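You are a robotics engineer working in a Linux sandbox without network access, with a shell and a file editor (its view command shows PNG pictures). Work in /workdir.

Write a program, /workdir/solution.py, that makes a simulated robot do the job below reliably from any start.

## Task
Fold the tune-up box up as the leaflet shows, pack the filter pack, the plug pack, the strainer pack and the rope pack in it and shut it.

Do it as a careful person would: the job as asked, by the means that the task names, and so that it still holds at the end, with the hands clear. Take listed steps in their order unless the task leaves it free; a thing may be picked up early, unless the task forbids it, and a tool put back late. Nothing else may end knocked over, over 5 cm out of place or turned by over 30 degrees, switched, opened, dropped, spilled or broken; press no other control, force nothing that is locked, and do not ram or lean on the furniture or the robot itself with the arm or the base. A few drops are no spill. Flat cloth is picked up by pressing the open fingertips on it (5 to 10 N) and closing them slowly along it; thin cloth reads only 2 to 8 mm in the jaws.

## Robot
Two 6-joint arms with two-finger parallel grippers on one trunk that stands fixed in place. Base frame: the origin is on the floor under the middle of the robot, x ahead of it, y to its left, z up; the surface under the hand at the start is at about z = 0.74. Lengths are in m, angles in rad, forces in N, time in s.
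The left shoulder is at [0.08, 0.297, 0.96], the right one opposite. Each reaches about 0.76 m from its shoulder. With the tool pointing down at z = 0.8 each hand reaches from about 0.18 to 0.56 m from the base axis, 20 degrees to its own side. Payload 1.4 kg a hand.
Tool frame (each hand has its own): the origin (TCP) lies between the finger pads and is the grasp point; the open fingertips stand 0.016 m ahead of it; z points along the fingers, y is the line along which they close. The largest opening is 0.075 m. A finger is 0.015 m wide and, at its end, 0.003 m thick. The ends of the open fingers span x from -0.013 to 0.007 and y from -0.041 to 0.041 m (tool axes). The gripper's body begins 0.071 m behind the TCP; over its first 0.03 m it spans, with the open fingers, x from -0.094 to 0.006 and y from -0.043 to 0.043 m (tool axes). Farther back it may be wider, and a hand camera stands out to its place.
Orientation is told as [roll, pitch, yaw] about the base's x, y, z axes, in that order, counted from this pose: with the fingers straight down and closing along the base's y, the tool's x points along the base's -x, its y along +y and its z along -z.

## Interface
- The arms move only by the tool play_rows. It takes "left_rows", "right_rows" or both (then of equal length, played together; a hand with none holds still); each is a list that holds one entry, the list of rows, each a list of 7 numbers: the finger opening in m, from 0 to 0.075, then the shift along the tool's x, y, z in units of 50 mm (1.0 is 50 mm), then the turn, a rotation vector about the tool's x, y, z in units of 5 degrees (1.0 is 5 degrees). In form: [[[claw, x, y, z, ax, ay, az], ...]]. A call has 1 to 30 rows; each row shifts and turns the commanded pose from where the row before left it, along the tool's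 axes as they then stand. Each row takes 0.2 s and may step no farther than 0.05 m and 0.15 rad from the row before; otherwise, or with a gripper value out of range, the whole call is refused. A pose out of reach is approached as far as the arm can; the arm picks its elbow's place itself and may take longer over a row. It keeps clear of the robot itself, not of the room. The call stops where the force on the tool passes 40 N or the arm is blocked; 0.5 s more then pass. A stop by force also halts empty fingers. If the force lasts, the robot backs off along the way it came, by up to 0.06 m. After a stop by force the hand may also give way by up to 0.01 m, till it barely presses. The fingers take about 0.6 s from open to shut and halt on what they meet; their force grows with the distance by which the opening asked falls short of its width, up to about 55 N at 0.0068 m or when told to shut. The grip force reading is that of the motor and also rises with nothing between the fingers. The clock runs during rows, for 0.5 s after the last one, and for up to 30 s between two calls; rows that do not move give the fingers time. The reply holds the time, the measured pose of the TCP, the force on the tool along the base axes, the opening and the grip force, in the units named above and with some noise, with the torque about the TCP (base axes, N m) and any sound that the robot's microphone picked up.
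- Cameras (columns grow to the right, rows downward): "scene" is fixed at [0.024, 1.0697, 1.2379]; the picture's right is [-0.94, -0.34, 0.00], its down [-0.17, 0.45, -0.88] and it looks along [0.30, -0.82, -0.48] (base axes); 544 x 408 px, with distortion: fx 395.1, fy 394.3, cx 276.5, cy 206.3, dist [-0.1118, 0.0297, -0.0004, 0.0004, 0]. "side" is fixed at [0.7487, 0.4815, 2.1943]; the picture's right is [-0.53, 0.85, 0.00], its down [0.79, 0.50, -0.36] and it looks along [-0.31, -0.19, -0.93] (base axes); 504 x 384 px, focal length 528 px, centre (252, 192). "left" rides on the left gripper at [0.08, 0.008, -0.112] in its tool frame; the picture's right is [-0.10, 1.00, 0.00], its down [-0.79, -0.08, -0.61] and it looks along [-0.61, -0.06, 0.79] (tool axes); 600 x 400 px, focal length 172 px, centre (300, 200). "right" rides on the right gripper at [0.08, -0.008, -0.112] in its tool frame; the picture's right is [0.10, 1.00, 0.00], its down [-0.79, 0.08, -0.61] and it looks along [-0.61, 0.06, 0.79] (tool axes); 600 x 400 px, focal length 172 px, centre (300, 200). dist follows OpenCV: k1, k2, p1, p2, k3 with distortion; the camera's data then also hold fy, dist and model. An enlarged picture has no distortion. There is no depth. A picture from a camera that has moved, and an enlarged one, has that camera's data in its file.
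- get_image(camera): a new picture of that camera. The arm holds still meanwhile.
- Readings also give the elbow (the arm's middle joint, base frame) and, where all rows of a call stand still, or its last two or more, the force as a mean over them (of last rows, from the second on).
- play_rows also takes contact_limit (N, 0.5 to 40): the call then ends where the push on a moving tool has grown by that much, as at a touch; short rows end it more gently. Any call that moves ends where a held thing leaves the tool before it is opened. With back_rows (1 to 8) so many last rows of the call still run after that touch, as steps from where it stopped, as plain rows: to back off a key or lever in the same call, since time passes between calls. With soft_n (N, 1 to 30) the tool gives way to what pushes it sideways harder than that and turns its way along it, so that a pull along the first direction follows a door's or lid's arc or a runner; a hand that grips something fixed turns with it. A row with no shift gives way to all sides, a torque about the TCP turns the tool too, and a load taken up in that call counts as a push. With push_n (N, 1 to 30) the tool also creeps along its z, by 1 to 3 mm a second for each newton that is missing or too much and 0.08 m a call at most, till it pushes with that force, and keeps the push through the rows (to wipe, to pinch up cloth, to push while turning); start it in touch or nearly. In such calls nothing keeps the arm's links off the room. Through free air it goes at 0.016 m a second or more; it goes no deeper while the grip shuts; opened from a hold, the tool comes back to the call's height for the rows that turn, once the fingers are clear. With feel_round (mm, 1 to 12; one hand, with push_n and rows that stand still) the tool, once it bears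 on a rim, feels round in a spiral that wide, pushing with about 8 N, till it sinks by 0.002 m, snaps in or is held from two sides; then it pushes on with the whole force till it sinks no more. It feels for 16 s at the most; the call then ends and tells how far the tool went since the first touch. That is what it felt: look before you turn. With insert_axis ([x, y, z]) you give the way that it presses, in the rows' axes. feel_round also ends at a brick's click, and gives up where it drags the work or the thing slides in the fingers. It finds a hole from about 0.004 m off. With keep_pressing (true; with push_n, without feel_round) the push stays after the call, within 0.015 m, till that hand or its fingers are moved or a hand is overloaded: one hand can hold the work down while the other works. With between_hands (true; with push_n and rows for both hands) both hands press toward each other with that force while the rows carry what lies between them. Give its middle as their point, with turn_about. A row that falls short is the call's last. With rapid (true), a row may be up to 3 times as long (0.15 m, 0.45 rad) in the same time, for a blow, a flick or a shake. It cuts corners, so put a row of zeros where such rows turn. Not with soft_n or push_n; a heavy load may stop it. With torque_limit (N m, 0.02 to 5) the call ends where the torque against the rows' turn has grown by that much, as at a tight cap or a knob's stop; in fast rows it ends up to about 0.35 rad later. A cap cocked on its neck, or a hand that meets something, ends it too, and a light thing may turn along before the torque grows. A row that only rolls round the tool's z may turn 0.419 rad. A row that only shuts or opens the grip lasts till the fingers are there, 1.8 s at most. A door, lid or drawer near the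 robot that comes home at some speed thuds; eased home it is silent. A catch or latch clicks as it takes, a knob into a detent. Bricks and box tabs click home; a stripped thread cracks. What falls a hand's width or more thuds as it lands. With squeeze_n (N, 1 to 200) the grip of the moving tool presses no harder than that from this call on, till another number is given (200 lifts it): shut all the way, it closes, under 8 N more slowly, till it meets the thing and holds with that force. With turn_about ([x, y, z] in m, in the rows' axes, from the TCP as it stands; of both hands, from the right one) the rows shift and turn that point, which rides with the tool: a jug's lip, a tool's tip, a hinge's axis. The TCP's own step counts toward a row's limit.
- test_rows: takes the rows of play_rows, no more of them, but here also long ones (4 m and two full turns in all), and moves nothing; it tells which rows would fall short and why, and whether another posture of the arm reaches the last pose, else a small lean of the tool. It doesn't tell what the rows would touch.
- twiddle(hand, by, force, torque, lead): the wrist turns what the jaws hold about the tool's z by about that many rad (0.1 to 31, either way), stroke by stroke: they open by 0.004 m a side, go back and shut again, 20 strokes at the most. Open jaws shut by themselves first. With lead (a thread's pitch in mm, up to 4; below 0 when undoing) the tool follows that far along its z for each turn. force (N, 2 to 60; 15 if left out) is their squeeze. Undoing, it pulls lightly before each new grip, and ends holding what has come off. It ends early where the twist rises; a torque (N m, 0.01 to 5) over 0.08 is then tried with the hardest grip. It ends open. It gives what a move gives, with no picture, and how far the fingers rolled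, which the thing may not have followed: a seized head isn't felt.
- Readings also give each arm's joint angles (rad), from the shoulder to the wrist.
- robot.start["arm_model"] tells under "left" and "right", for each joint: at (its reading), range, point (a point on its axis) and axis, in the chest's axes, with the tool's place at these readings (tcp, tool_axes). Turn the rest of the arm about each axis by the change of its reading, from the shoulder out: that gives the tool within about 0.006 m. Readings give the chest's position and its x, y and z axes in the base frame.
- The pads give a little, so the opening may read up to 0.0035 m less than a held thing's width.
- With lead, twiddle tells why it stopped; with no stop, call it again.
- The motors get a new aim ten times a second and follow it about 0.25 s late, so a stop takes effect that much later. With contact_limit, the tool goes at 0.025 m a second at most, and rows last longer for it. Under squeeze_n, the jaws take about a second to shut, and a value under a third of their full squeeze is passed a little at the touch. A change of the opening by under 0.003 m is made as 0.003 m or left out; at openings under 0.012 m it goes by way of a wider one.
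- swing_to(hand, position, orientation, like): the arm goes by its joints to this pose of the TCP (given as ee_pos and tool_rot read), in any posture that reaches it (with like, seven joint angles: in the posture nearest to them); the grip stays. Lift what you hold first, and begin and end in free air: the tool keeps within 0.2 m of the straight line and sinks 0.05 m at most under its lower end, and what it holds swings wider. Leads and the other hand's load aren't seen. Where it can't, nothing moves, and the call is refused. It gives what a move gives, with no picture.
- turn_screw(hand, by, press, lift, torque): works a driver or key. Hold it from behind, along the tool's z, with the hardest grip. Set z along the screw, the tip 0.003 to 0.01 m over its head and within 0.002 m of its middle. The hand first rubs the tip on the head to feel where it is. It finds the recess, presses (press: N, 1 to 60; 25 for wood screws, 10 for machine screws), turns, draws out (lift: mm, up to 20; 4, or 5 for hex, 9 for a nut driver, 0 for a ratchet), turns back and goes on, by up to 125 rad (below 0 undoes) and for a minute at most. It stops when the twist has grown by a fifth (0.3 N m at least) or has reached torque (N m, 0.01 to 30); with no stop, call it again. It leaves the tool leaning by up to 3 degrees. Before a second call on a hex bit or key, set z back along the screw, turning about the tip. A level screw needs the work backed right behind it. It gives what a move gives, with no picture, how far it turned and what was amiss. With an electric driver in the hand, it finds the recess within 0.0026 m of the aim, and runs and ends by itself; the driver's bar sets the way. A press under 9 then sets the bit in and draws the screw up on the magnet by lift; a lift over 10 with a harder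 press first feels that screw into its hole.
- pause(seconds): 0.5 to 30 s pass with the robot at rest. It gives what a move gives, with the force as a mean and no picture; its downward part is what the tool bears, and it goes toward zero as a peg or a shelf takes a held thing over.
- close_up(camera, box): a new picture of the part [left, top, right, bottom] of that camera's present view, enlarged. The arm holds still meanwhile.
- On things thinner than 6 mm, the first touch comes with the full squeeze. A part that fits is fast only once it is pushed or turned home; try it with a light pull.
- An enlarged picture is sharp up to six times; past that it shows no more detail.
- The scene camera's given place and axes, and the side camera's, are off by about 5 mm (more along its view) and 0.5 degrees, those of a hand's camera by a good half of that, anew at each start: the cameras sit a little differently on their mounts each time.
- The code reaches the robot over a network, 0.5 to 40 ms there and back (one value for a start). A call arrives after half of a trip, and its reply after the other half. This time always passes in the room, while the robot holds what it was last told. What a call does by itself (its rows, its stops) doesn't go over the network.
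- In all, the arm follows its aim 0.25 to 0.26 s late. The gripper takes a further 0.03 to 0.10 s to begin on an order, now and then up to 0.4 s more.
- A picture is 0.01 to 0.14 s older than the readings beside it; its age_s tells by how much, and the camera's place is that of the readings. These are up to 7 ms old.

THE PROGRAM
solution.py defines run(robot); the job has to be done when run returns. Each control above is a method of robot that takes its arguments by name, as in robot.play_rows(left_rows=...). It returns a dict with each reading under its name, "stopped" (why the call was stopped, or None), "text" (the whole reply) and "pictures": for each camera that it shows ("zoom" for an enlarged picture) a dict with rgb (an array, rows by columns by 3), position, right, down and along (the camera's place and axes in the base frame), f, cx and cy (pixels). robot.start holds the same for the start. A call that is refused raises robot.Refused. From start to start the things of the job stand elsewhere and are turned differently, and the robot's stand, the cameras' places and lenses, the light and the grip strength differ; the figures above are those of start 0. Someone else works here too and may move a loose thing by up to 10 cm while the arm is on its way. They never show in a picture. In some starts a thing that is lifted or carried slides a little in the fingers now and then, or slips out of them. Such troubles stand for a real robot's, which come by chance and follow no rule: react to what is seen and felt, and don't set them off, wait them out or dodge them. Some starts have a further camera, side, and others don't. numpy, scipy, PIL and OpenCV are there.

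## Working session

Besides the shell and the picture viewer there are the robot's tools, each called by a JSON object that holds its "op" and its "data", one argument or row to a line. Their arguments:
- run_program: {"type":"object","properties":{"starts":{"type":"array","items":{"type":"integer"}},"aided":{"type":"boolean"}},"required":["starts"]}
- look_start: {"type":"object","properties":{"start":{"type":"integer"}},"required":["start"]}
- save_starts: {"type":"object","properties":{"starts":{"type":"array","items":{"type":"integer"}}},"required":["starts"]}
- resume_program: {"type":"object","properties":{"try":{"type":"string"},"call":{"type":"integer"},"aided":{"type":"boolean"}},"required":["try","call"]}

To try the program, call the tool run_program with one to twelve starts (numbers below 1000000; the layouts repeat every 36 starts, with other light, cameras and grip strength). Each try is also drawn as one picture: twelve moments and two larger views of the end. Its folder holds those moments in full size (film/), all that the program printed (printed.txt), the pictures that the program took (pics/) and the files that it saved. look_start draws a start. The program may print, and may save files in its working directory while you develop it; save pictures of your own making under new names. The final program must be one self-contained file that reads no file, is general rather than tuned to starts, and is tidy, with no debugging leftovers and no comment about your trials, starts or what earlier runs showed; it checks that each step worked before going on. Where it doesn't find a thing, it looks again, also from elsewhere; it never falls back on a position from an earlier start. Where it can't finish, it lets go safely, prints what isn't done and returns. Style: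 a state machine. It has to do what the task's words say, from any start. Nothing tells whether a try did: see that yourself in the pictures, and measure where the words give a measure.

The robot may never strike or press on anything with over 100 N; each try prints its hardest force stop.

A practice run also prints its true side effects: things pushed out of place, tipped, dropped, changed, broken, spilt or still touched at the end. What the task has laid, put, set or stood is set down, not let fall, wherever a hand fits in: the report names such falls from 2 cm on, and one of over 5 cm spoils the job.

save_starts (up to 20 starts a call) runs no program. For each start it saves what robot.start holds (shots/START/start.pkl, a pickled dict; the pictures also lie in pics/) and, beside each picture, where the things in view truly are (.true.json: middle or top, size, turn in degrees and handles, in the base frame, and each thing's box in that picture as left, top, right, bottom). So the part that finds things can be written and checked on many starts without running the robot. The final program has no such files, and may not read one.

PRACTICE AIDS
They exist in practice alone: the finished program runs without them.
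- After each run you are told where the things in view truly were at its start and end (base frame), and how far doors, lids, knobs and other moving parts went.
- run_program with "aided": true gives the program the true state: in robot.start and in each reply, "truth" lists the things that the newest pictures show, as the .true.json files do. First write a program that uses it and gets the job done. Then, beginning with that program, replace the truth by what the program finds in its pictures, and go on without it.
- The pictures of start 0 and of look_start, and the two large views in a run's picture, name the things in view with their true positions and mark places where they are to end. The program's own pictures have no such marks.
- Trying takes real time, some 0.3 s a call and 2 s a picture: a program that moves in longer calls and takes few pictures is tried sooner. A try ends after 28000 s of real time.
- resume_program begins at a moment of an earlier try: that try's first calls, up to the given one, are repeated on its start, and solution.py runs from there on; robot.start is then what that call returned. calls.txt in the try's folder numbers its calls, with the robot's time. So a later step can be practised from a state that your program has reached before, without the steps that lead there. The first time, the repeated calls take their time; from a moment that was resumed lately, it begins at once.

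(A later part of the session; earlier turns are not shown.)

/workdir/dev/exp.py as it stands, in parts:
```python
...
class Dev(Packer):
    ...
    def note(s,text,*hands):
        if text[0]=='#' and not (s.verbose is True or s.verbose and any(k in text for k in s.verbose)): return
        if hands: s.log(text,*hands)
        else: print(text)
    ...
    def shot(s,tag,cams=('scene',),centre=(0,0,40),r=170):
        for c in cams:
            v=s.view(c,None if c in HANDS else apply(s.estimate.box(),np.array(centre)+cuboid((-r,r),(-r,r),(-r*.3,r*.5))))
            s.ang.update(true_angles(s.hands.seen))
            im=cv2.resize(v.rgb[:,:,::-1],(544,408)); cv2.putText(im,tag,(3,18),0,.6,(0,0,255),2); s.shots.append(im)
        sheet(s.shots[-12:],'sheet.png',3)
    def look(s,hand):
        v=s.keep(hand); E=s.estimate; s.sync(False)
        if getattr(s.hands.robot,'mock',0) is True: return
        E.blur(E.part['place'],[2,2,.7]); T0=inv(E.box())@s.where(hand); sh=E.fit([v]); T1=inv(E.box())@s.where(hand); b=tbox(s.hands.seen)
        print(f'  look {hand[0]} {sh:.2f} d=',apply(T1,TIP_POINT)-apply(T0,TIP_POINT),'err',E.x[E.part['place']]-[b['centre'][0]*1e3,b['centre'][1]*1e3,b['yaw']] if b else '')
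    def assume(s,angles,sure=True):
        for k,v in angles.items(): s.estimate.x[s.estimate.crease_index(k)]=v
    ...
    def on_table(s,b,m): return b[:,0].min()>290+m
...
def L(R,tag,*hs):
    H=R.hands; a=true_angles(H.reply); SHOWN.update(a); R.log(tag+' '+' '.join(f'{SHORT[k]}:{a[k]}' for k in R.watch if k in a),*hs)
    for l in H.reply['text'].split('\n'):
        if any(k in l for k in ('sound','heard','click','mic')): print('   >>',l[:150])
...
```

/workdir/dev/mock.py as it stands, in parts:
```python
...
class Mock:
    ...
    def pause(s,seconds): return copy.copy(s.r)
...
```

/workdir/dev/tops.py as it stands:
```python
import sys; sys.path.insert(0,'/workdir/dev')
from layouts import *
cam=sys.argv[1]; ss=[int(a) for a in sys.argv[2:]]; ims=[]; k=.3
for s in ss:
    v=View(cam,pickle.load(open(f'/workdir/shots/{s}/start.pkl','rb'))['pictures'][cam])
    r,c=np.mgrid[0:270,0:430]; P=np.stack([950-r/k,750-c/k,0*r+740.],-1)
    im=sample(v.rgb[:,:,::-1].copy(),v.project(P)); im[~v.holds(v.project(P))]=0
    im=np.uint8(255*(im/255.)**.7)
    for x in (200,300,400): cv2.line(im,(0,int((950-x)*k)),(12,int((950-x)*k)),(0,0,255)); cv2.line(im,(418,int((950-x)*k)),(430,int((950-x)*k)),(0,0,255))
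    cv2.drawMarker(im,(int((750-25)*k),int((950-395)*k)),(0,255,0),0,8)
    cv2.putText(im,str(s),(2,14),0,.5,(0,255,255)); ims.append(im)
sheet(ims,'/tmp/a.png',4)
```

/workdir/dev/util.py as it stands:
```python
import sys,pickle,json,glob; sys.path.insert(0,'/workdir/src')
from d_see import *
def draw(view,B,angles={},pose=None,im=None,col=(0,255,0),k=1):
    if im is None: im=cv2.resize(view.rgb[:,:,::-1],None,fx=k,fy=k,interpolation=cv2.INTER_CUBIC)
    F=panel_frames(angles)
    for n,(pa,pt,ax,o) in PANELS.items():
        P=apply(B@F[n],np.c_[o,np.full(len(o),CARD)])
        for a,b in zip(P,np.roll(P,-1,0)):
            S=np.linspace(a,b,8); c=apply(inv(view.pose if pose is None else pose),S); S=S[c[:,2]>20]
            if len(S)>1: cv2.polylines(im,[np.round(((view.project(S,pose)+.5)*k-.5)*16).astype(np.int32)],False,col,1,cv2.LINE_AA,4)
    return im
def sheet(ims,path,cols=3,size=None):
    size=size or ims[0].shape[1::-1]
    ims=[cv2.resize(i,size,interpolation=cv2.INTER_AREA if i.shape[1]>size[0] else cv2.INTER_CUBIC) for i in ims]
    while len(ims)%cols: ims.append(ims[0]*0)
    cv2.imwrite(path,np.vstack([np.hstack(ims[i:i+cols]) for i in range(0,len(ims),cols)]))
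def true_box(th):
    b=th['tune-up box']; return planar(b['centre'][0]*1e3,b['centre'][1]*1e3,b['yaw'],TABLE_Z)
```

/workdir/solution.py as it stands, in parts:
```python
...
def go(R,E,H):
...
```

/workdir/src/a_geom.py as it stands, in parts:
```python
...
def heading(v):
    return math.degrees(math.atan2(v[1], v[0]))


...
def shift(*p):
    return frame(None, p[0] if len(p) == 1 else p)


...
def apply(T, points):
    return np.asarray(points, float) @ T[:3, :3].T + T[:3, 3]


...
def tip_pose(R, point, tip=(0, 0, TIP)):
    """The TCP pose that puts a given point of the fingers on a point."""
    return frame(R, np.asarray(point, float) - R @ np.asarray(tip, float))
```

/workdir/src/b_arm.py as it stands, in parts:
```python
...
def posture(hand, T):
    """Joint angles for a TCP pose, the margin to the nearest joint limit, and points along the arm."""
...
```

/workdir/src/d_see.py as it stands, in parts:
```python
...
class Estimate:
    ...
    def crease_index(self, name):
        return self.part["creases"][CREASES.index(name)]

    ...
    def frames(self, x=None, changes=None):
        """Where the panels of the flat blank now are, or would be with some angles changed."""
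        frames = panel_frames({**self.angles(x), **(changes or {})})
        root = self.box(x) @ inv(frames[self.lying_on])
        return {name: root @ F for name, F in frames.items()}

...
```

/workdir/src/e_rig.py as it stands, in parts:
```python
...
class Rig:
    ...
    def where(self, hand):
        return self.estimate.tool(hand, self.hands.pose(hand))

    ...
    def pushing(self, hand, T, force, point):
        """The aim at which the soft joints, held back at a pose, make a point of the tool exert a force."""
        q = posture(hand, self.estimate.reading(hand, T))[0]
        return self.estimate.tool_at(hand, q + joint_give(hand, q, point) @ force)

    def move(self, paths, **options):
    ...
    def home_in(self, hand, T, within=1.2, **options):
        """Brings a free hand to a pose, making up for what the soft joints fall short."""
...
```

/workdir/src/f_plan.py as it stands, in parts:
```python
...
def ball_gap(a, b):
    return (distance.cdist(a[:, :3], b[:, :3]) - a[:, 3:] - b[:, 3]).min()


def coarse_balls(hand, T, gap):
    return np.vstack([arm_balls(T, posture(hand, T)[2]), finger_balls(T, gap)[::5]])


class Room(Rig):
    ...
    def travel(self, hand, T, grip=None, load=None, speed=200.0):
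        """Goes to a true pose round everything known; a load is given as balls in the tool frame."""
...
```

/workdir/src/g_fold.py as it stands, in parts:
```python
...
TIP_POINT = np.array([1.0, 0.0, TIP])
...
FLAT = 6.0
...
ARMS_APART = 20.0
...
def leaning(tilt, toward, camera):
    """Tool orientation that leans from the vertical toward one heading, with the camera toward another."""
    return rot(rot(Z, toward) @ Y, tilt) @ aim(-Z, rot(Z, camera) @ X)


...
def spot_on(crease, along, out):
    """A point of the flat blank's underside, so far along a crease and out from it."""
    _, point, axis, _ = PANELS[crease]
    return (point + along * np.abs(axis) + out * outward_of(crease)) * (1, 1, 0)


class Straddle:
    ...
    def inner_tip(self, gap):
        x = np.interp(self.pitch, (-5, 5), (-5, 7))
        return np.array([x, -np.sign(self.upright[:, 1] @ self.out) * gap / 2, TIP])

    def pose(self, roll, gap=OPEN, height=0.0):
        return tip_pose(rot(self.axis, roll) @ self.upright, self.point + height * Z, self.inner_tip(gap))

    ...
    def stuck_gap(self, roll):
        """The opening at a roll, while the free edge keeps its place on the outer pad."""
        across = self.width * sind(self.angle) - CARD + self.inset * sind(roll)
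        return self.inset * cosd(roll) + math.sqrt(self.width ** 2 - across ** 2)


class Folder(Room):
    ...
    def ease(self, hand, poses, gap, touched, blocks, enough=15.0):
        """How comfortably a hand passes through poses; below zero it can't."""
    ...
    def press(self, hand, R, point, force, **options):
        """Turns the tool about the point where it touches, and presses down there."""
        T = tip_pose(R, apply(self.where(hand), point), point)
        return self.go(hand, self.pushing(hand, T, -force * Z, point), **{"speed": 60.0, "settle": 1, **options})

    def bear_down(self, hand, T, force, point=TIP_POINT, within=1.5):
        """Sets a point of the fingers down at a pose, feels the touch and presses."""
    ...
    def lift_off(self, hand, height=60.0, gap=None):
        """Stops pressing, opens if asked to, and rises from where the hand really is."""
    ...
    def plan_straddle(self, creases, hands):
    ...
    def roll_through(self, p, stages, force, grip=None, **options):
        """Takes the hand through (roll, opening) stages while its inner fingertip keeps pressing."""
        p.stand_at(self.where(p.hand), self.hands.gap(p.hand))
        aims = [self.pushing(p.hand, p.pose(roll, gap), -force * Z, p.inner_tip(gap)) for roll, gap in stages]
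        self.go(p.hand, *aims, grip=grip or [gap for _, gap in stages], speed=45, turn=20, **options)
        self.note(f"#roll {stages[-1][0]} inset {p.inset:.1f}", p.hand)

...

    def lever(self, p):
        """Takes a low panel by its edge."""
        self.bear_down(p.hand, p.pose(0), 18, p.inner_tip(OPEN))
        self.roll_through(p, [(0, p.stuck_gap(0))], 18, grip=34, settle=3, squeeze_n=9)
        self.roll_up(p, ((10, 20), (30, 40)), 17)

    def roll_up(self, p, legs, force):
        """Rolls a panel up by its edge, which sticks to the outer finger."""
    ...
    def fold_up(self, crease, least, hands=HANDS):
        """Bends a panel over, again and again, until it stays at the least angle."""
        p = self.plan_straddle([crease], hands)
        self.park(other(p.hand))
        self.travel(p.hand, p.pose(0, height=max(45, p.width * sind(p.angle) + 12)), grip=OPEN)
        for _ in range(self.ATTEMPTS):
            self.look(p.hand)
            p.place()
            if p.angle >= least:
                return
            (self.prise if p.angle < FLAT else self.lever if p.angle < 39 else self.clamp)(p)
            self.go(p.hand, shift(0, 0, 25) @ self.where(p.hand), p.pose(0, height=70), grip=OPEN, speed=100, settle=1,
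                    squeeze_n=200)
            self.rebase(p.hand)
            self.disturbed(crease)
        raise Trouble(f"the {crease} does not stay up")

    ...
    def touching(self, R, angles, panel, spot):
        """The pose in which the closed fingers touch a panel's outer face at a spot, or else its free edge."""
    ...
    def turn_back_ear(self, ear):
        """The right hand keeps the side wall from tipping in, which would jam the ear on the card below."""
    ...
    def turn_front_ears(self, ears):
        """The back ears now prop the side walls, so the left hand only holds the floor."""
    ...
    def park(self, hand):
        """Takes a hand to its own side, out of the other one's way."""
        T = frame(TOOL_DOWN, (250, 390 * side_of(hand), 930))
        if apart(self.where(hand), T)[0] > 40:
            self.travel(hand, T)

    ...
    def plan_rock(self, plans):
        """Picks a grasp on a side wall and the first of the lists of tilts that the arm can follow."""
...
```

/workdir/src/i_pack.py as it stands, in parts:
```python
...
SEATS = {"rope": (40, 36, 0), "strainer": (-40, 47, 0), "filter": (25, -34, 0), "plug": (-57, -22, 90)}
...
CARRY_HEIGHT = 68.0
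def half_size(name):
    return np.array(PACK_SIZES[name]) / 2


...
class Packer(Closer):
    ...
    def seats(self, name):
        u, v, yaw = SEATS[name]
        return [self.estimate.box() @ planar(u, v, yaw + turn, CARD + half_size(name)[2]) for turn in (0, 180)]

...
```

View /tmp/a.png

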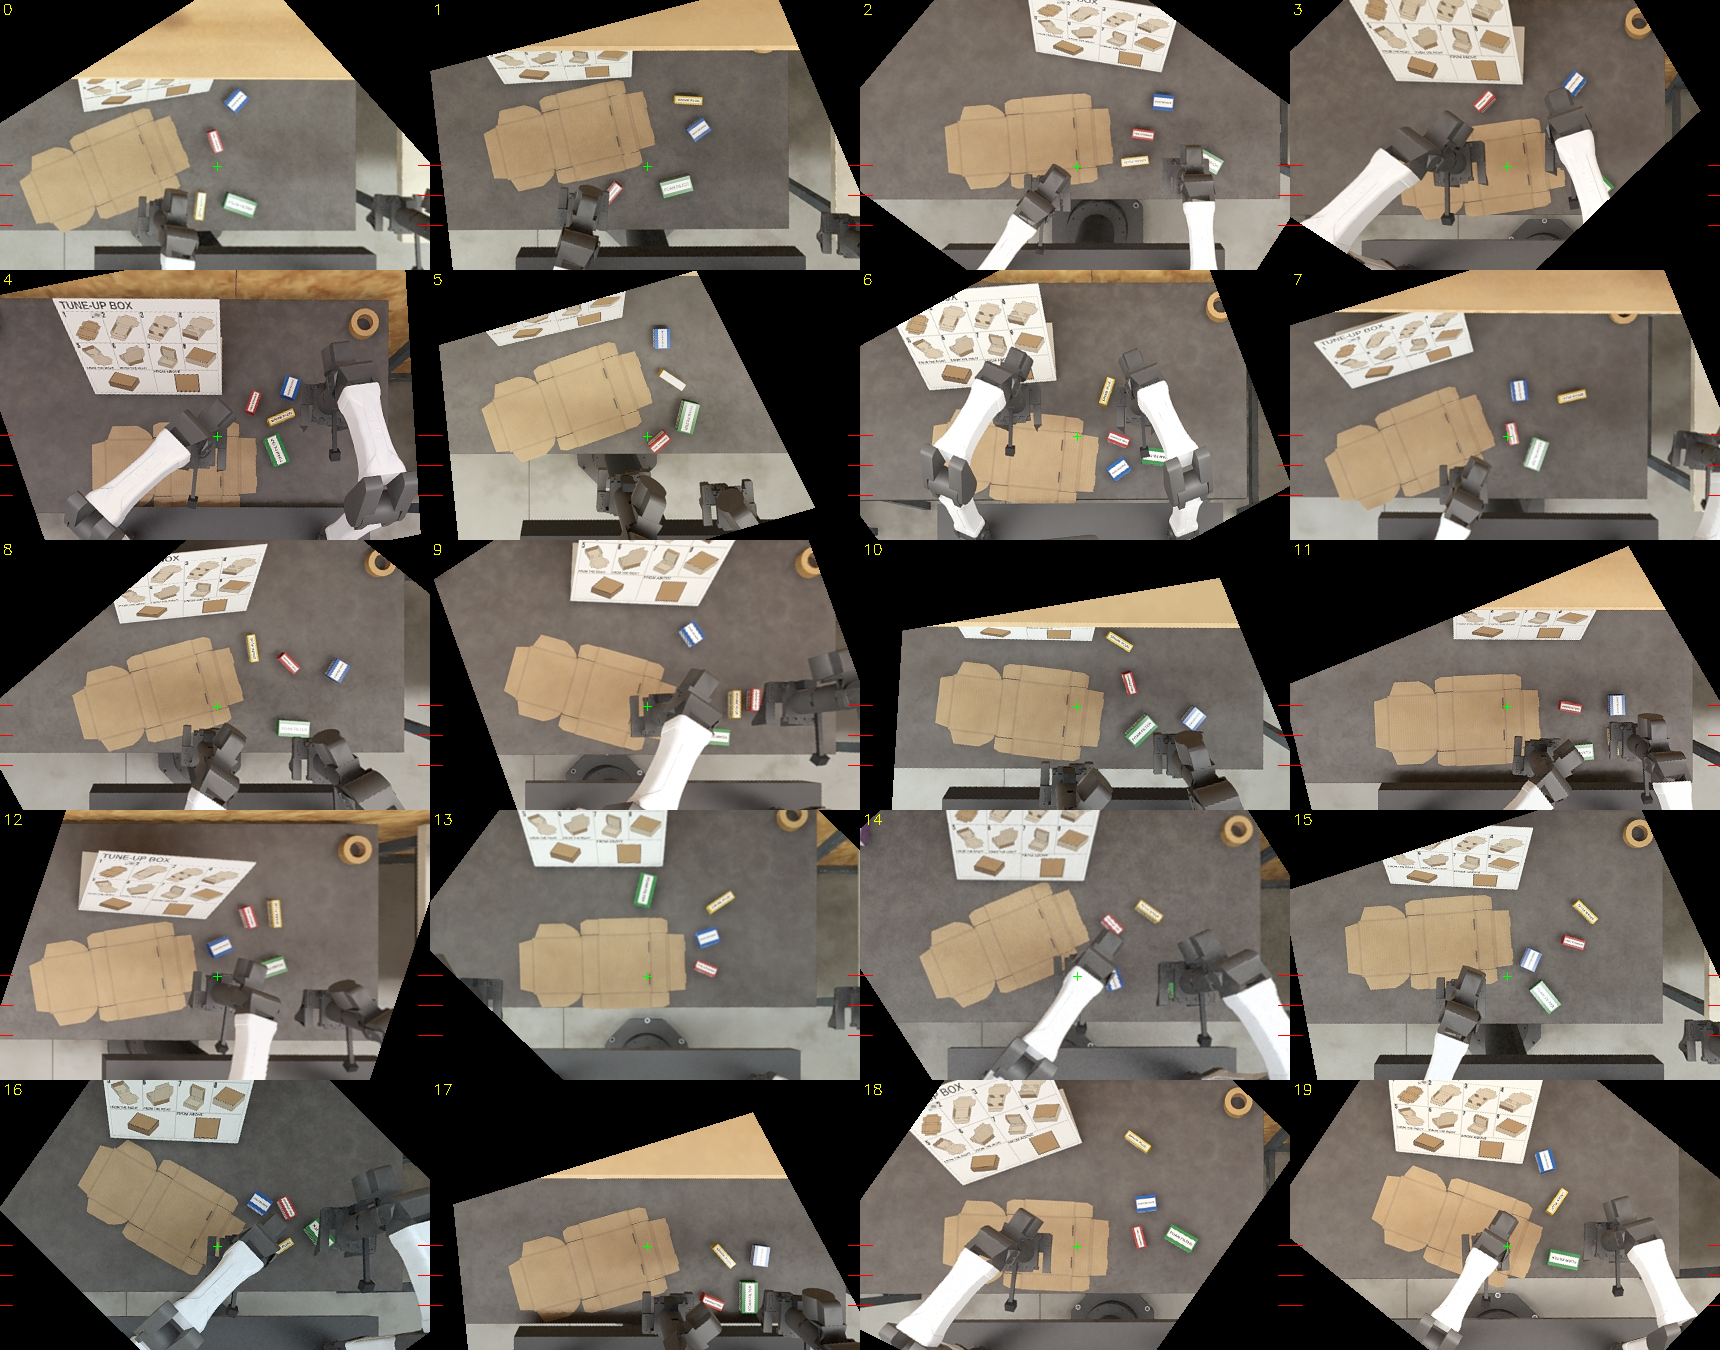

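```bash
cd /workdir; python3 dev/tops.py side 20 21 22 23 24 25 26 27 28 29 30 31 32 33 34 35; cat dev/feas2.py
```

```text
import sys; sys.path.insert(0,'/workdir/dev')
from exp import *
from mock import Mock
m=Mock(); R=Dev(m); R.load('/workdir/dev/a62.pkl'); R.sync(False); E=R.estimate
ang={'near side':89,'far side':89,'near front ear':90,'far front ear':90,'near back ear':85,'far back ear':85,'front':90,'ridge':85,'inner':95,'near wing':0,'far wing':0,'flap':0}
for k,v in ang.items(): E.x[E.crease_index(k)]=v
E.lying_on='back'
def worst(hand,T,b,touched):
    body,fingers=arm_balls(T,posture(hand,T)[2]),finger_balls(T,20)
    g=[(x,'b:'+n) for x,n in zip(b.gaps(body),b.names)]+[(x,'f:'+n) for x,n in zip(b.gaps(fingers),b.names) if n not in touched]+[((body[:,2]-body[:,3]).min()-740,'table')]
    x,n=min(g); return round(x),n
for place in [(402,68,0),(400,0,0)]:
    E.x[E.part['place']]=place
    tilts=(33,93); fr=[E.frames(changes={'back':a})['floor'] for a in tilts]; bl=[R.blocks({'back':a}) for a in tilts]
    out=[]
    for hand in HANDS:
      for s,v,z,side,pitch in itertools.product((-1,1),(-45,-15,15,42,55),(28,),(-1,1),range(-63,64,9)):
        g=tip_pose(aim(-Z,side*Y)@rot(Y,pitch),(s*96.5,v,z),TIP_POINT)
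        j=[round(R.joint_room(hand,F@g@shift(0,0,d))) for F in fr for d in (0,-45)]; r=[worst(hand,F@g,b,['near side','far side']) for F,b in zip(fr,bl)]
        out.append((min(min(j)-5,min(r)[0]),hand[0],s,v,z,side,pitch,j,r,np.round(posture(hand,fr[-1]@g)[0])))
    print(place)
    for o in sorted(out,key=lambda o:-o[0])[:10]: print('  ',o)
```

View /tmp/a.png

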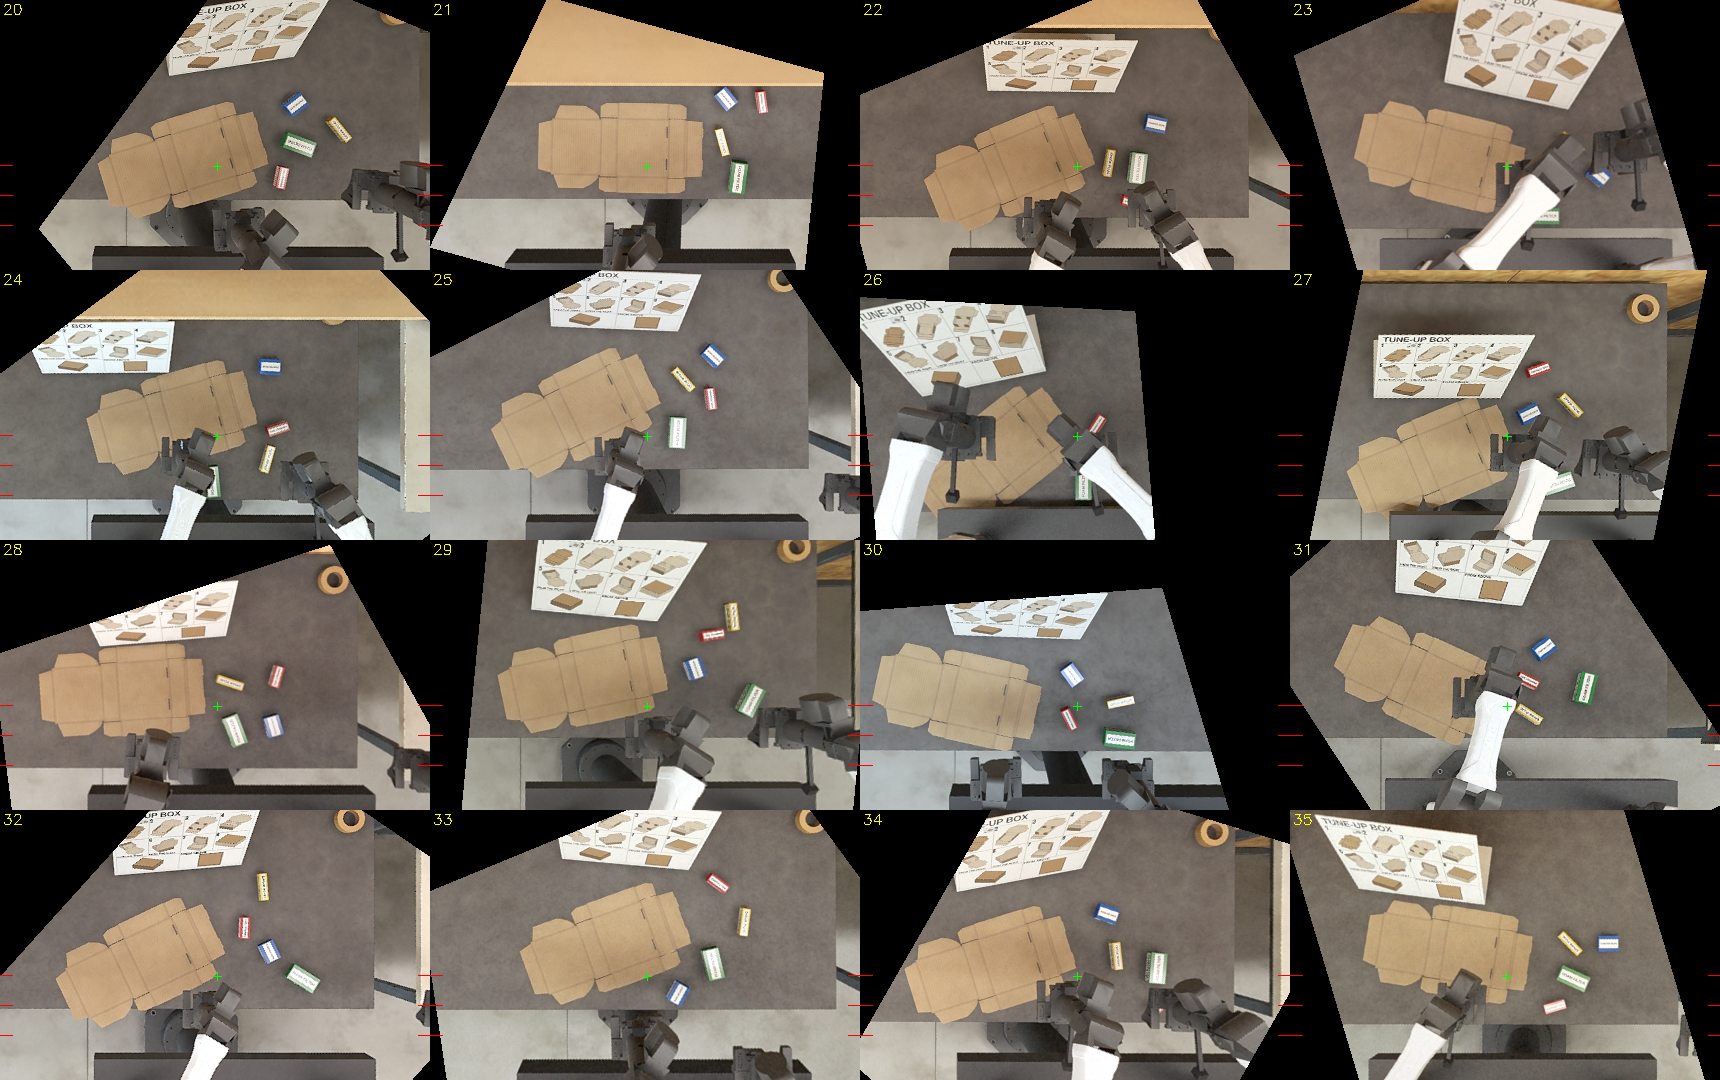

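```bash
cd /workdir; cat > dev/feas4.py <<'E'
import sys; sys.path.insert(0,'/workdir/dev')
from exp import *
from mock import Mock
import time
class Got(Exception): pass
m=Mock(); R=Dev(m); E=R.estimate
def best(rated,what): raise Got(max([r[0] for r in rated],default=-99))
R.best=best
S={'near side':84,'far side':84}; BE={**S,'near back ear':85,'far back ear':85}; FE={**BE,'near front ear':85,'far front ear':85,'ridge':50}
F={**FE,'front':90,'ridge':80,'inner':99,'near side':90,'far side':90}; W={**F,'near wing':88,'far wing':88,'flap':65,'back':42}
def seat(n):
    blocks=R.blocks(); half=half_size(n); r=[]
    for side,pitch in itertools.product((-1,1),range(-48,37,12)):
        g=tip_pose(aim(-Z,side*X)@rot(Y,pitch),(0,0,17-half[2]),(-3,0,6)); goal=R.seats(n)[0]
        r.append(R.ease('right',[goal@g,shift(0,0,CARRY_HEIGHT)@goal@g],2*half[1]+6,[n,'table','floor'],blocks,8)>=0)
    raise Got(sum(r) or -99)
steps={
'nside':({}, 'floor',lambda:R.plan_straddle(['near side'],HANDS)),
'fside':({}, 'floor',lambda:R.plan_straddle(['far side'],HANDS)),
'nBE':(S,'floor',lambda:R.turn_back_ear('near back ear')),
'fBE':(S,'floor',lambda:R.turn_back_ear('far back ear')),
'FE':(BE,'floor',lambda:R.turn_front_ears(['near front ear','far front ear'])),
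'ridge':({**FE,'ridge':0},'floor',lambda:R.plan_straddle(['ridge'],('left',))),
'front':(FE,'floor',R.plan_front),
'up':(F,'back',lambda:R.plan_rock([(0,93,43)])),
'nW':({**F,'back':43},'back',lambda:R.plan_straddle(['near wing'],HANDS)),
'fW':({**F,'back':43},'back',lambda:R.plan_straddle(['far wing'],HANDS)),
'flap':({**W,'flap':0},'back',lambda:R.plan_straddle(['flap'],HANDS)),
**{n:(W,'floor',lambda n=n:seat(n)) for n in SEATS},
'shut':(W,'floor',R.plan_shutting)}
xs=range(300,501,40); ys=(-50,0,50,100,150)
for name in sys.argv[1:]:
    ang,ly,f=steps[name]; E.lying_on=ly; t=time.time()
    for c in CREASES: E.x[E.crease_index(c)]=ang.get(c,0)
    print(name)
    for x in xs:
        row=f'{x} '
        for yaw in (-20,0,20):
            for y in ys:
                E.x[E.part['place']]=x,y,yaw
                try: f()
                except Got as g: row+='  .' if g.args[0]<-50 else f'{g.args[0]:3.0f}'
            row+=' |'
        print(row,flush=True)
    print(f'   {(time.time()-t)/90:.1f}s each')
E
export OMP_NUM_THREADS=1; (python3 dev/feas4.py nside fside nBE FE ridge rope strainer filter plug > /tmp/f1.txt 2>&1 &) ; python3 dev/feas4.py fBE front up nW fW flap > /tmp/f2.txt 2>&1; sleep 20; cat /tmp/f1.txt /tmp/f2.txt
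```

```text
nside
300   .  .  .  .  . |  .  .  .  .  . |  .  .  .  .  . |
340   4  1  5  6  7 |  .  .  .  .  . |  5  1  4  8 11 |
380  19 19 19 15  2 |  7  6  7  7  8 | 19 19 19 19 19 |
420  20 20 20 19 13 | -4 -5 -4  2  3 | 20 20 20 18 14 |
460  11 13 13  6  . | -5  . -5 -4 -5 | 13 13 11  8  5 |
500  -1 -1  .  .  . |  .  .  .  .  . |  . -1 -1 -2 -5 |
   0.2s each
fside
300  25 24 23 20 18 | 23 22 23 22 22 | 23 24 25 25 25 |
340  24 22 22 22 25 | 22 22 22 24 25 | 22 22 24 25 25 |
380  22 22 22 19 20 | 20 19 20 21 22 | 22 22 22 23 24 |
420  21 19 19  2  5 |  8 -0  8 14 17 | 19 19 21 22 22 |
460  19  7  .  .  . |  .  .  . -5 -4 |  .  7 19 19 19 |
500   .  .  .  .  . |  .  .  .  .  . |  .  .  . -5  1 |
   0.1s each
nBE
300   .  .  .  .  . |  .  .  .  .  . |  .  .  .  .  . |
340   .  .  .  .  . |  .  . -2  0  6 |  .  .  .  .  . |
380  11 11 11 11 11 |  9  9  9  9  9 |  2  2  2  1  1 |
420  12 12 12 12 11 | 10 10 10 10 10 |  8  8  8  8 10 |
460  12 12 12 12 12 | 12 12 12 12 12 | 11 12 12 12 12 |
500  12 12 12 12 11 | 12 12 12 12 12 | 12 12 12 12 12 |
   1.9s each
FE
300   .  .  .  .  . |  .  .  .  .  . |  6  7  7  7  1 |
fBE
300  12 12 12 12 11 |  9 10 10 11 11 | 11 11 11  9  1 |
340  12 12 12 12 12 | 10 10 10 10 10 | 11 10  9  4  . |
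380  12 12 12 12 11 | 10 10 10 10  2 |  9  4  .  .  . |
420  11 11 11 11 10 | 10 10  8  .  . |  .  .  .  .  . |
460   .  7  7  8  1 |  2  1  .  .  . |  .  .  .  .  . |
500   .  . -6  .  . |  .  .  .  .  . |  .  .  .  .  . |
   1.4s each
front
300   .  .  .  .  . |  .  .  .  .  . |  .  .  .  .  . |
340   .  .  .  .  . |  .  .  .  .  . |  .  .  .  .  . |
380   .  .  .  .  . |  7  8  7 -2  . |  .  .  .  .  . |
420  -1  .  .  .  . |  7  2  .  .  . |  .  .  .  .  . |
460   3 -0 -2  .  . |  .  .  .  .  . |  .  .  .  .  . |
500  -2  .  .  .  . |  .  .  .  .  . |  .  .  .  .  . |
   0.7s each
up
300   .  .  .  .  . |  .  .  .  .  . |  .  . -4 -0  . |
340   .  .  .  .  . |  . -1  .  .  . |  .  .  . -3  . |
380   .  .  .  . -5 |  . -0 -6  .  . |  .  .  .  .  . |
420   .  .  .  .  . |  . -3 -6  .  . |  .  .  . -6 -5 |
460   .  .  .  .  . |  .  . -6  .  . |  .  .  . -3 -0 |
500   .  .  .  .  . |  .  .  .  .  . |  .  .  . -4 -1 |
   0.3s each
nW
300   0  4  7  8 13 |  .  .  .  .  . |  .  .  .  .  . |
340   . -4  1  4  5 |  9 10 10 10 10 |  .  .  .  .  . |
380   .  .  . -1 -4 |  7  5  5  5  6 |  .  .  .  .  . |
420   .  .  .  .  . | -0 -2 -5 -4 -1 | 12 12 12 11  9 |
460   .  .  .  .  . |  .  .  .  .  . | 18 14  9  8  5 |
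500   .  .  .  .  . |  .  .  .  .  . | 10  6  7  2 -3 |
   0.1s each
fW
300  24 25 25 25 25 | 10  4 11 15 22 |  .  .  .  .  . |
340  14 19 21 22 22 | 25 23 18 22 24 | 11 11  4  4  . |
380   .  4 13 14 15 | 24 25 25 25 25 | 24 23 18 11 11 |
420   .  .  . -2  3 | 19 20 21 21 20 | 25 25 23 22 20 |
460   .  .  .  .  . |  8  7  7  8  8 | 25 25 25 25 25 |
500   .  .  .  .  . |  .  .  .  .  . | 22 22 22 21 20 |
   0.2s each
flap
300  24 24 24 24 24 | 11 11 11 11 11 |  .  .  .  .  . |
340  24 24 24 24 24 | 22 22 22 22 22 |  .  .  .  .  3 |
380  24 24 24 24 24 | 24 24 24 24 24 |  7  7  7  7  7 |
420  24 24 23 22 22 | 22 24 24 24 24 | 11 11 11 11 11 |
460  20 20 20 20 20 | 22 24 24 24 24 | 18 20 22 24 24 |
500  16 16 14  6 -2 | 20 22 24 24 23 | 15 20 22 24 24 |
   0.2s each
```

```bash
cd /workdir; cat /tmp/f1.txt | tail -n +24; grep -h -E "held.* (T|nW|fW|nS|fS)=|after.* (T|nW|fW|nS|fS)=" runs/04[0-3]_*/printed.txt runs/03[5-9]_*/printed.txt | cut -c1-110 | head -50
```

```text
   1.9s each
FE
300   .  .  .  .  . |  .  .  .  .  . |  6  7  7  7  1 |
340   .  .  .  .  . | -1  . -3 -2  . | 11 11 11 10 10 |
953s after nS=81 fS=77 box=387,31,-1
976s held T=90 nS=81 nW=156 fS=77 box=387,32,-1 | l -62,238,8 F=-2,-1,6 g=13.3/1N
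980s after T=90 nS=81 nW=93 fS=77 box=387,32,-1
1002s after T=90 nS=81 nW=93 fS=77 fW=14 box=388,32,-1
1016s held T=90 nS=81 nW=93 fS=77 fW=23 box=388,32,-1 | l 95,264,14 F=-6,-1,14 g=58.4/0N
1020s after T=90 nW=93 fS=77 fW=23 box=384,31,1
1034s held T=90 nS=81 nW=93 fS=77 fW=29 box=382,31,2 | l 95,265,13 F=-5,-4,16 g=59.5/0N
1038s after T=90 nW=93 fS=77 fW=29 box=379,28,3
1053s held T=90 nS=80 nW=93 fS=77 fW=48 box=378,29,4 | l 91,266,13 F=-5,-1,15 g=55.3/2N
1057s after T=90 nW=93 fS=77 fW=32 box=371,23,7
1071s held T=90 nW=93 fS=77 fW=33 box=369,24,9 | l 91,266,13 F=-5,-2,15 g=56.7/0N
1075s after T=90 nW=93 fS=77 fW=31 box=363,16,12
1089s held T=90 nW=93 fS=77 fW=41 box=359,16,14 | l 90,265,13 F=-4,-0,14 g=50.8/0N
1093s after T=90 nW=93 fS=77 fW=33 box=354,9,17
1223s held T=90 nS=80 nW=93 fS=77 fW=103 box=354,16,17 | l 79,259,14 F=-2,-1,16 g=34.3/0N
1226s after T=90 nW=93 fS=77 fW=59 box=354,16,17
1246s held T=90 nS=80 nW=93 fS=77 fW=154 box=354,16,17 | l 61,256,8 F=-1,1,10 g=12.3/3N
1250s after T=90 nS=80 nW=93 fS=77 fW=92 box=354,16,17
349s after nS=81 box=390,39,0
373s after nS=81 fS=14 box=384,39,0
397s held nS=80 fS=46 box=379,38,-1 | l 108,54,15 F=-1,2,15 g=48.6/10N
400s after nS=80 fS=23 box=377,38,-1
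419s held nS=80 fS=56 box=374,38,-1 | l 107,54,15 F=-2,2,16 g=46.5/13N
422s after nS=80 fS=30 box=369,38,-1
441s held nS=80 fS=73 box=365,37,-2 | l 101,55,18 F=-1,1,12 g=42.0/10N
444s after nS=80 fS=42 box=358,37,-3
463s held nS=80 fS=122 box=364,37,-3 | l 85,54,9 F=-1,1,9 g=18.2/0N
465s after nS=80 fS=71 box=358,37,-4
490s held nS=80 fS=132 box=372,38,-4 | l 76,50,11 F=-3,-1,14 g=28.3/0N
493s after nS=80 fS=78 box=358,39,-5
524s held T=8 nS=80 fS=78 box=359,46,-5 | l -1,287,7 F=1,-5,15 g=16.4/0N
527s after T=8 nS=80 fS=78 box=357,43,-5
548s held T=53 nS=80 fS=78 box=356,32,-5 | l 0,300,17 F=0,2,15 g=40.6/14N
551s after T=28 box=351,24,-5
571s held T=80 fS=78 box=348,10,-5 | l -1,295,16 F=0,2,15 g=36.4/9N
574s after T=45 box=345,2,-6
598s held T=142 nS=80 fS=78 box=344,4,-6 | l -0,280,7 F=2,-6,17 g=18.2/0N
600s after T=84 box=343,-2,-5
625s held T=150 nS=80 fS=78 box=343,1,-5 | l -1,277,7 F=1,-4,16 g=17.1/0N
628s after T=90 box=342,-2,-5
652s held T=150 nS=80 fS=78 box=341,3,-5 | l -1,277,7 F=2,-5,18 g=17.5/0N
655s after T=90 box=339,-2,-5
668s after nS=81 fS=78 box=383,29,0
668s after nS=81 fS=78 box=382,29,0
690s after T=90 nS=81 nW=10 fS=78 box=383,29,0
711s held T=90 nS=81 nW=12 fS=78 box=383,30,0 | l -91,238,23 F=0,-1,8 g=52.8/0N
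715s after T=90 nS=81 nW=12 fS=78 box=383,30,0
735s held T=90 nS=81 nW=16 fS=78 box=383,30,-1 | l -89,239,24 F=2,-2,9 g=54.2/0N
740s after T=90 nS=81 nW=16 fS=78 box=381,31,-1
760s held T=90 nS=80 nW=18 fS=78 box=382,32,-1 | l -90,238,23 F=-1,-2,6 g=50.8/0N
```

```bash
cd /workdir; sed -i 's/^xs=range(300,501,40); ys=(-50,0,50,100,150)/xs=eval(os.environ.get("XS","range(300,501,40)")); ys=eval(os.environ.get("YS","(-50,0,50,100,150)")); yaws=eval(os.environ.get("YAWS","(-20,0,20)"))/; s/for yaw in (-20,0,20)/for yaw in yaws/' dev/feas4.py; export OMP_NUM_THREADS=1; XS="range(300,541,40)" YS="(-150,-75,0,75,150,225,300)" YAWS="(-40,-20,0,20)" python3 dev/feas4.py nW fW flap
```

```text
nW
300  15 -0 -3  1 12 15 16 | 15 -2  4  9 13 15 15 |  .  .  .  .  . -2 13 |  .  .  .  .  .  .  6 |
340  -0  .  .  .  2 11 15 | -0  . -4  4  5 10 13 |  7  9 10 10 10  9 12 |  .  .  .  .  .  .  1 |
380   .  .  .  .  . -0 -0 |  .  .  . -3 -4 -0  1 |  4  8  5  5  6  3  3 |  .  .  .  .  .  1  7 |
420   .  .  .  .  .  .  . |  .  .  .  .  .  .  . | -1  0 -2 -5 -1 -1  . |  8 12 12 12  9  7  4 |
460   .  .  .  .  .  .  . |  .  .  .  .  .  .  . |  .  .  .  .  .  .  . | 20 20 14 10  5 -1 -4 |
500   .  .  .  .  .  .  . |  .  .  .  .  .  .  . |  .  .  .  .  .  .  . | 16 12  6  5 -3  .  . |
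540   .  .  .  .  .  .  . |  .  .  .  .  .  .  . |  .  .  .  .  .  .  . |  6  2 -1 -3  .  .  . |
   0.3s each
fW
300   4  . 10 18 22 22 22 | 16 22 25 25 25 24 22 | 19 11  4 15 22 25 25 |  .  .  .  .  . 13 24 |
340   .  . -5 -0 13 15 13 |  . 11 19 22 22 22 19 | 24 25 23 21 24 25 22 | 13 12 11  4  . 22 25 |
380   .  .  .  .  .  .  . |  .  .  4 14 15 13 -0 | 22 23 25 25 25 22 19 | 25 25 23 14 11 22 25 |
420   .  .  .  .  .  .  . |  .  .  .  .  3  .  . | 17 19 20 21 20 15  2 | 25 25 25 23 20 24 22 |
460   .  .  .  .  .  .  . |  .  .  .  .  .  .  . |  6  8  7  7  8  4  . | 22 24 25 25 25 23 16 |
500   .  .  .  .  .  .  . |  .  .  .  .  .  .  . |  .  .  .  .  .  .  . | 22 22 22 22 20 13  . |
540   .  .  .  .  .  .  . |  .  .  .  .  .  .  . |  .  .  .  .  .  .  . | 20 20 20 16  8  .  . |
   0.2s each
flap
300  22 24 24 24 24 22 16 | 22 24 24 24 24 24 23 | 11 11 11 11 11 11 24 |  .  .  .  .  .  .  7 |
340  20 21 22 22 20 20  3 | 22 24 24 24 24 24 20 | 13 22 22 22 22 22 24 |  .  .  .  .  3  5 19 |
380   7 20 20 20 14 -2  . | 22 24 24 24 24 22 18 | 20 22 24 24 24 24 24 | -1  7  7  7  7 14 22 |
420  -2 -2 -2 -2 -2  .  . | 20 24 24 22 22 20 -2 | 20 22 24 24 24 24 22 |  3 11 11 11 11 24 24 |
460   .  .  .  .  .  .  . | 20 20 20 20 20 -2  . | 17 20 24 24 24 23 20 | 19 13 20 24 24 24 24 |
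500   .  .  .  .  .  .  . | -2 14 16 11 -2  .  . | 11 20 22 24 23 20 14 |  3  9 20 22 24 24 24 |
540   .  .  .  .  .  .  . | -2 -2 -2 -2  .  .  . | -2 20 22 22 20 20 -2 | -2  4 20 22 24 24 22 |
   0.4s each
```

```bash
cd /workdir; cat > src/h_shut.py <<'E'
from g_fold import *


# ---------------------------------------------------------------- shutting the lid

RIDGE_TOP = (-82.5, 56.0)
LID_HALF_SHUT = 60.0
NEAR_HINGE = 35.0
TUCK = ((62, 72), (64, 86), (66, 99), (68, 110), (73, 110), (78, 106))      # lid and flap while the flap goes in
FRONT_WALL = ["front", "ridge", "inner", "near front ear", "far front ear"]


class Closer(Folder):
    def lid_pose(self, way, lid, back=90.0, spot=None):
        """Fingers on the lid; unless told where, the nearer to its hinge the farther it is shut."""
        R, u = way
        spot = spot or np.interp(lid, (15, LID_HALF_SHUT), (135, NEAR_HINGE))
        return self.touching(R, {"back": back, "lid": lid}, "lid", spot_on("lid", u, spot))

    def flap_pose(self, way, lid, flap):
        R, u = way
        return self.touching(R, {"back": 90, "lid": lid, "flap": flap}, "flap", spot_on("flap", u, 28))

    def ridge_pose(self, way):
        R, u = way
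        return tip_pose(R, apply(self.estimate.box(), (u, *RIDGE_TOP)), TIP_POINT)

    def plan_shutting(self):
        """How the left hand pushes the lid, and how the right one holds the front wall and then tucks the flap in."""
        angles, yaw = self.estimate.angles(), heading(self.estimate.box()[:, 0])
        stages = [(angles["lid"], angles["back"]), (angles["lid"], 90), (35, 90), (90, 90), (TUCK[-1][0], 90)]
        blocks = [self.blocks({"lid": lid, "back": back}) for lid, back in stages]
        pushes, tucks = [], []
        for u, tilt, aside, camera in itertools.product((-30, 0), (30, 40), (-30, 0, 30), range(0, 360, 30)):
            way = leaning(tilt, yaw + 90 + aside, camera), u
            if posture("left", self.lid_pose(way, 90))[1] > 5:
                poses = [self.lid_pose(way, *stage) for stage in stages]
                ease = self.ease("left", poses, 0, ["lid", "flap"], blocks)
                pushes.append((ease, 0.05 * abs(u) + 0.03 * abs(aside), coarse_balls("left", poses[-1], 0), way))
        for u, tilt, camera in itertools.product((-30, 0, 30), (35, 45), (165, 180, 195, 210)):
            way = leaning(tilt, yaw - 90, yaw + camera), u
            poses = [self.lid_pose(way, 90, spot=135), self.flap_pose(way, *TUCK[-1]),
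                     self.flap_pose(way, *TUCK[0]) @ shift(0, 0, -30), self.ridge_pose(way)]
            ease = self.ease("right", poses, 0, ["flap", "lid", *FRONT_WALL], [blocks[-2]] + 3 * blocks[-1:])
            tucks.append((ease, 0.05 * abs(u) + 0.1 * abs(camera - 180), coarse_balls("right", poses[0], 0), way))
        rooms = [(min(a[0], b[0], ball_gap(a[2], b[2]) - ARMS_APART), a, b) for a in pushes for b in tucks]
        return self.best([(room - a[1] - b[1], (a[3], b[3])) for room, a, b in rooms if room >= 0], "shut the lid")

    def lower_lid(self, push, tuck):
        """The right hand holds the front wall while the left one raises the back wall and brings the wings in."""
        self.park("left")
        self.travel("right", shift(0, 0, 35) @ self.ridge_pose(tuck), grip=0)
        self.look("right")
        self.bear_down("right", self.ridge_pose(tuck), 10)
        self.note("holding", "right")
        angles = self.estimate.angles()
        self.travel("left", self.lid_pose(push, angles["lid"], angles["back"] - 9) @ shift(0, 0, -30), grip=0)
        self.look("left")
        angles = self.estimate.angles()
        self.go("left", *[self.lid_pose(push, angles["lid"], back) for back in np.linspace(angles["back"] - 9, 90, 7)],
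                *[self.lid_pose(push, lid) for lid in np.linspace(angles["lid"], LID_HALF_SHUT, 8)[1:]], speed=70, settle=1)
        self.L("swept", "left")
        self.go("left", self.on_lid(push, LID_HALF_SHUT), settle=1)
        self.L("down", "left")
        self.assume({"back": 90, "lid": LID_HALF_SHUT})

    def on_lid(self, push, lid):
        """The aim at which the left hand holds the lid at an angle, against its crease."""
        normal = self.estimate.frames(changes={"back": 90, "lid": lid})["lid"][:3, 2]
        return self.pushing("left", self.lid_pose(push, lid), 4 * normal, TIP_POINT)

    def tuck_flap(self, push, tuck):
        first = LID_HALF_SHUT, self.estimate.angles()["flap"] - 12
        self.go("right", shift(0, 0, 4) @ self.where("right") @ shift(0, 0, -25), shift(-45 * self.estimate.box()[:3, 1]) @ self.ridge_pose(tuck) @ shift(0, 0, -25),
                self.flap_pose(tuck, *first) @ shift(0, 0, -30), speed=80, settle=1)
        self.look("right")
        self.home_in("right", self.flap_pose(tuck, *first), within=2)
        self.L("ready", "right")
        for lid, flap in TUCK:
            self.move({"left": [self.on_lid(push, lid)], "right": [self.flap_pose(tuck, lid, flap)]}, speed=25, settle=1)
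            self.L(f"tuck {lid} {flap}", "left", "right")
        self.go("right", self.where("right") @ shift(0, 0, -50), speed=80)
        self.L("away", "left")

    def press_home(self, push, tuck):
        self.go("right", shift(0, 0, 40) @ self.lid_pose(tuck, 74, spot=135), speed=80)
        for lid in (78, 82, 86, 90):
            self.move({"left": [self.on_lid(push, lid)], "right": [self.lid_pose(tuck, lid, spot=135)]}, speed=25, settle=1)
            self.L(f"press {lid}", "left", "right")
        self.press("right", tuck[0], TIP_POINT, 14)
        self.L("home", "right")
        self.lift_off("right")
        self.L("right off", "right")
        self.lift_off("left")
        self.L("off", "left")
        self.park("right")
        self.park("left")
        self.hands.pause(20)
        self.shot("end", centre=(0, -40, 60), r=130)
        self.note(fmt_all(self))

    def shut(self):
        ways = self.plan_shutting()
        self.lower_lid(*ways)
        self.tuck_flap(*ways)
        self.press_home(*ways)
def fmt_all(R): return str({k:R.ang[k] for k in ('back','lid','flap','near wing','far wing') if k in R.ang})
E
python3 - <<'E'
s=open('/workdir/src/g_fold.py').read()
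s=s.replace('''    def lever(self, p):
        """Takes a low panel by its edge."""
        self.bear_down(p.hand, p.pose(0), 18, p.inner_tip(OPEN))
        self.roll_through(p, [(0, p.stuck_gap(0))], 18, grip=34, settle=3, squeeze_n=9)
        self.roll_up(p, ((10, 20), (30, 40)), 17)
''','''    def lever(self, p):
        """Takes a panel by its edge, which stands clear of the table or juts out over it."""
        roll = 0.0 if p.angle >= FLAT else -6.0
        self.bear_down(p.hand, p.pose(roll), 18, p.inner_tip(OPEN))
        self.roll_through(p, [(roll, p.stuck_gap(roll))], 18, grip=34, settle=3, squeeze_n=9)
        self.roll_up(p, ((10, 20), (30, 40)), 17)
''')
s=s.replace('''            (self.prise if p.angle < FLAT else self.lever if p.angle < 39 else self.clamp)(p)
''','''            lies_flat = p.angle < FLAT and self.on_table(apply(p.pose(0), p.inner_tip(-OPEN))[None], 0)
            (self.prise if lies_flat else self.lever if p.angle < 39 else self.clamp)(p)
''')
open('/workdir/src/g_fold.py','w').write(s)
E
cat runs/055_start21/solution.py runs/062_start21/solution.py runs/065_start21/solution.py | cut -c1-220; grep -l "turn_back_ear\|turn_front_ears" runs/*/solution.py | tail -3; cat /tmp/f1.txt | tail -n +25
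```

```text
import sys; sys.path.insert(0,'/workdir/dev')
from exp import *
def run(robot): session(robot,'dev/a51.pkl',go,True)
def go(R,E,H):
    R.verbose=('roll','shut','held'); R.ATTEMPTS=3
    R.fold_up('ridge',14); R.shot('ridge')
import sys; sys.path.insert(0,'/workdir/dev')
from exp import *
def run(robot): session(robot,'dev/a55.pkl',go,True)
def go(R,E,H):
    R.watch=('front','ridge','inner','near side','near front ear')
    R.roll_front(); R.shot('end',centre=(0,-40,30),r=120)
import sys; sys.path.insert(0,'/workdir/dev')
from exp import *
def run(robot): session(robot,'dev/a62.pkl',go,True)
def go(R,E,H):
    R.sync(); R.leave_front(True)
    R.tip_up(); R.shot('up',centre=(0,80,50),r=220); H.pause(20); R.log('wait')
    if getattr(H.robot,'mock',0) is True: E.x[E.crease_index('back')]=46
    R.tip_down(); R.shot('down',centre=(0,80,50),r=220)
runs/048_start21/solution.py
FE
300   .  .  .  .  . |  .  .  .  .  . |  6  7  7  7  1 |
340   .  .  .  .  . | -1  . -3 -2  . | 11 11 11 10 10 |
380   .  .  .  .  7 | 10 10 10  9  8 | 11 10 10 10  1 |
420  10  8  9  9  9 | 10 11 10 10  7 | 10 10  1 -2  . |
```

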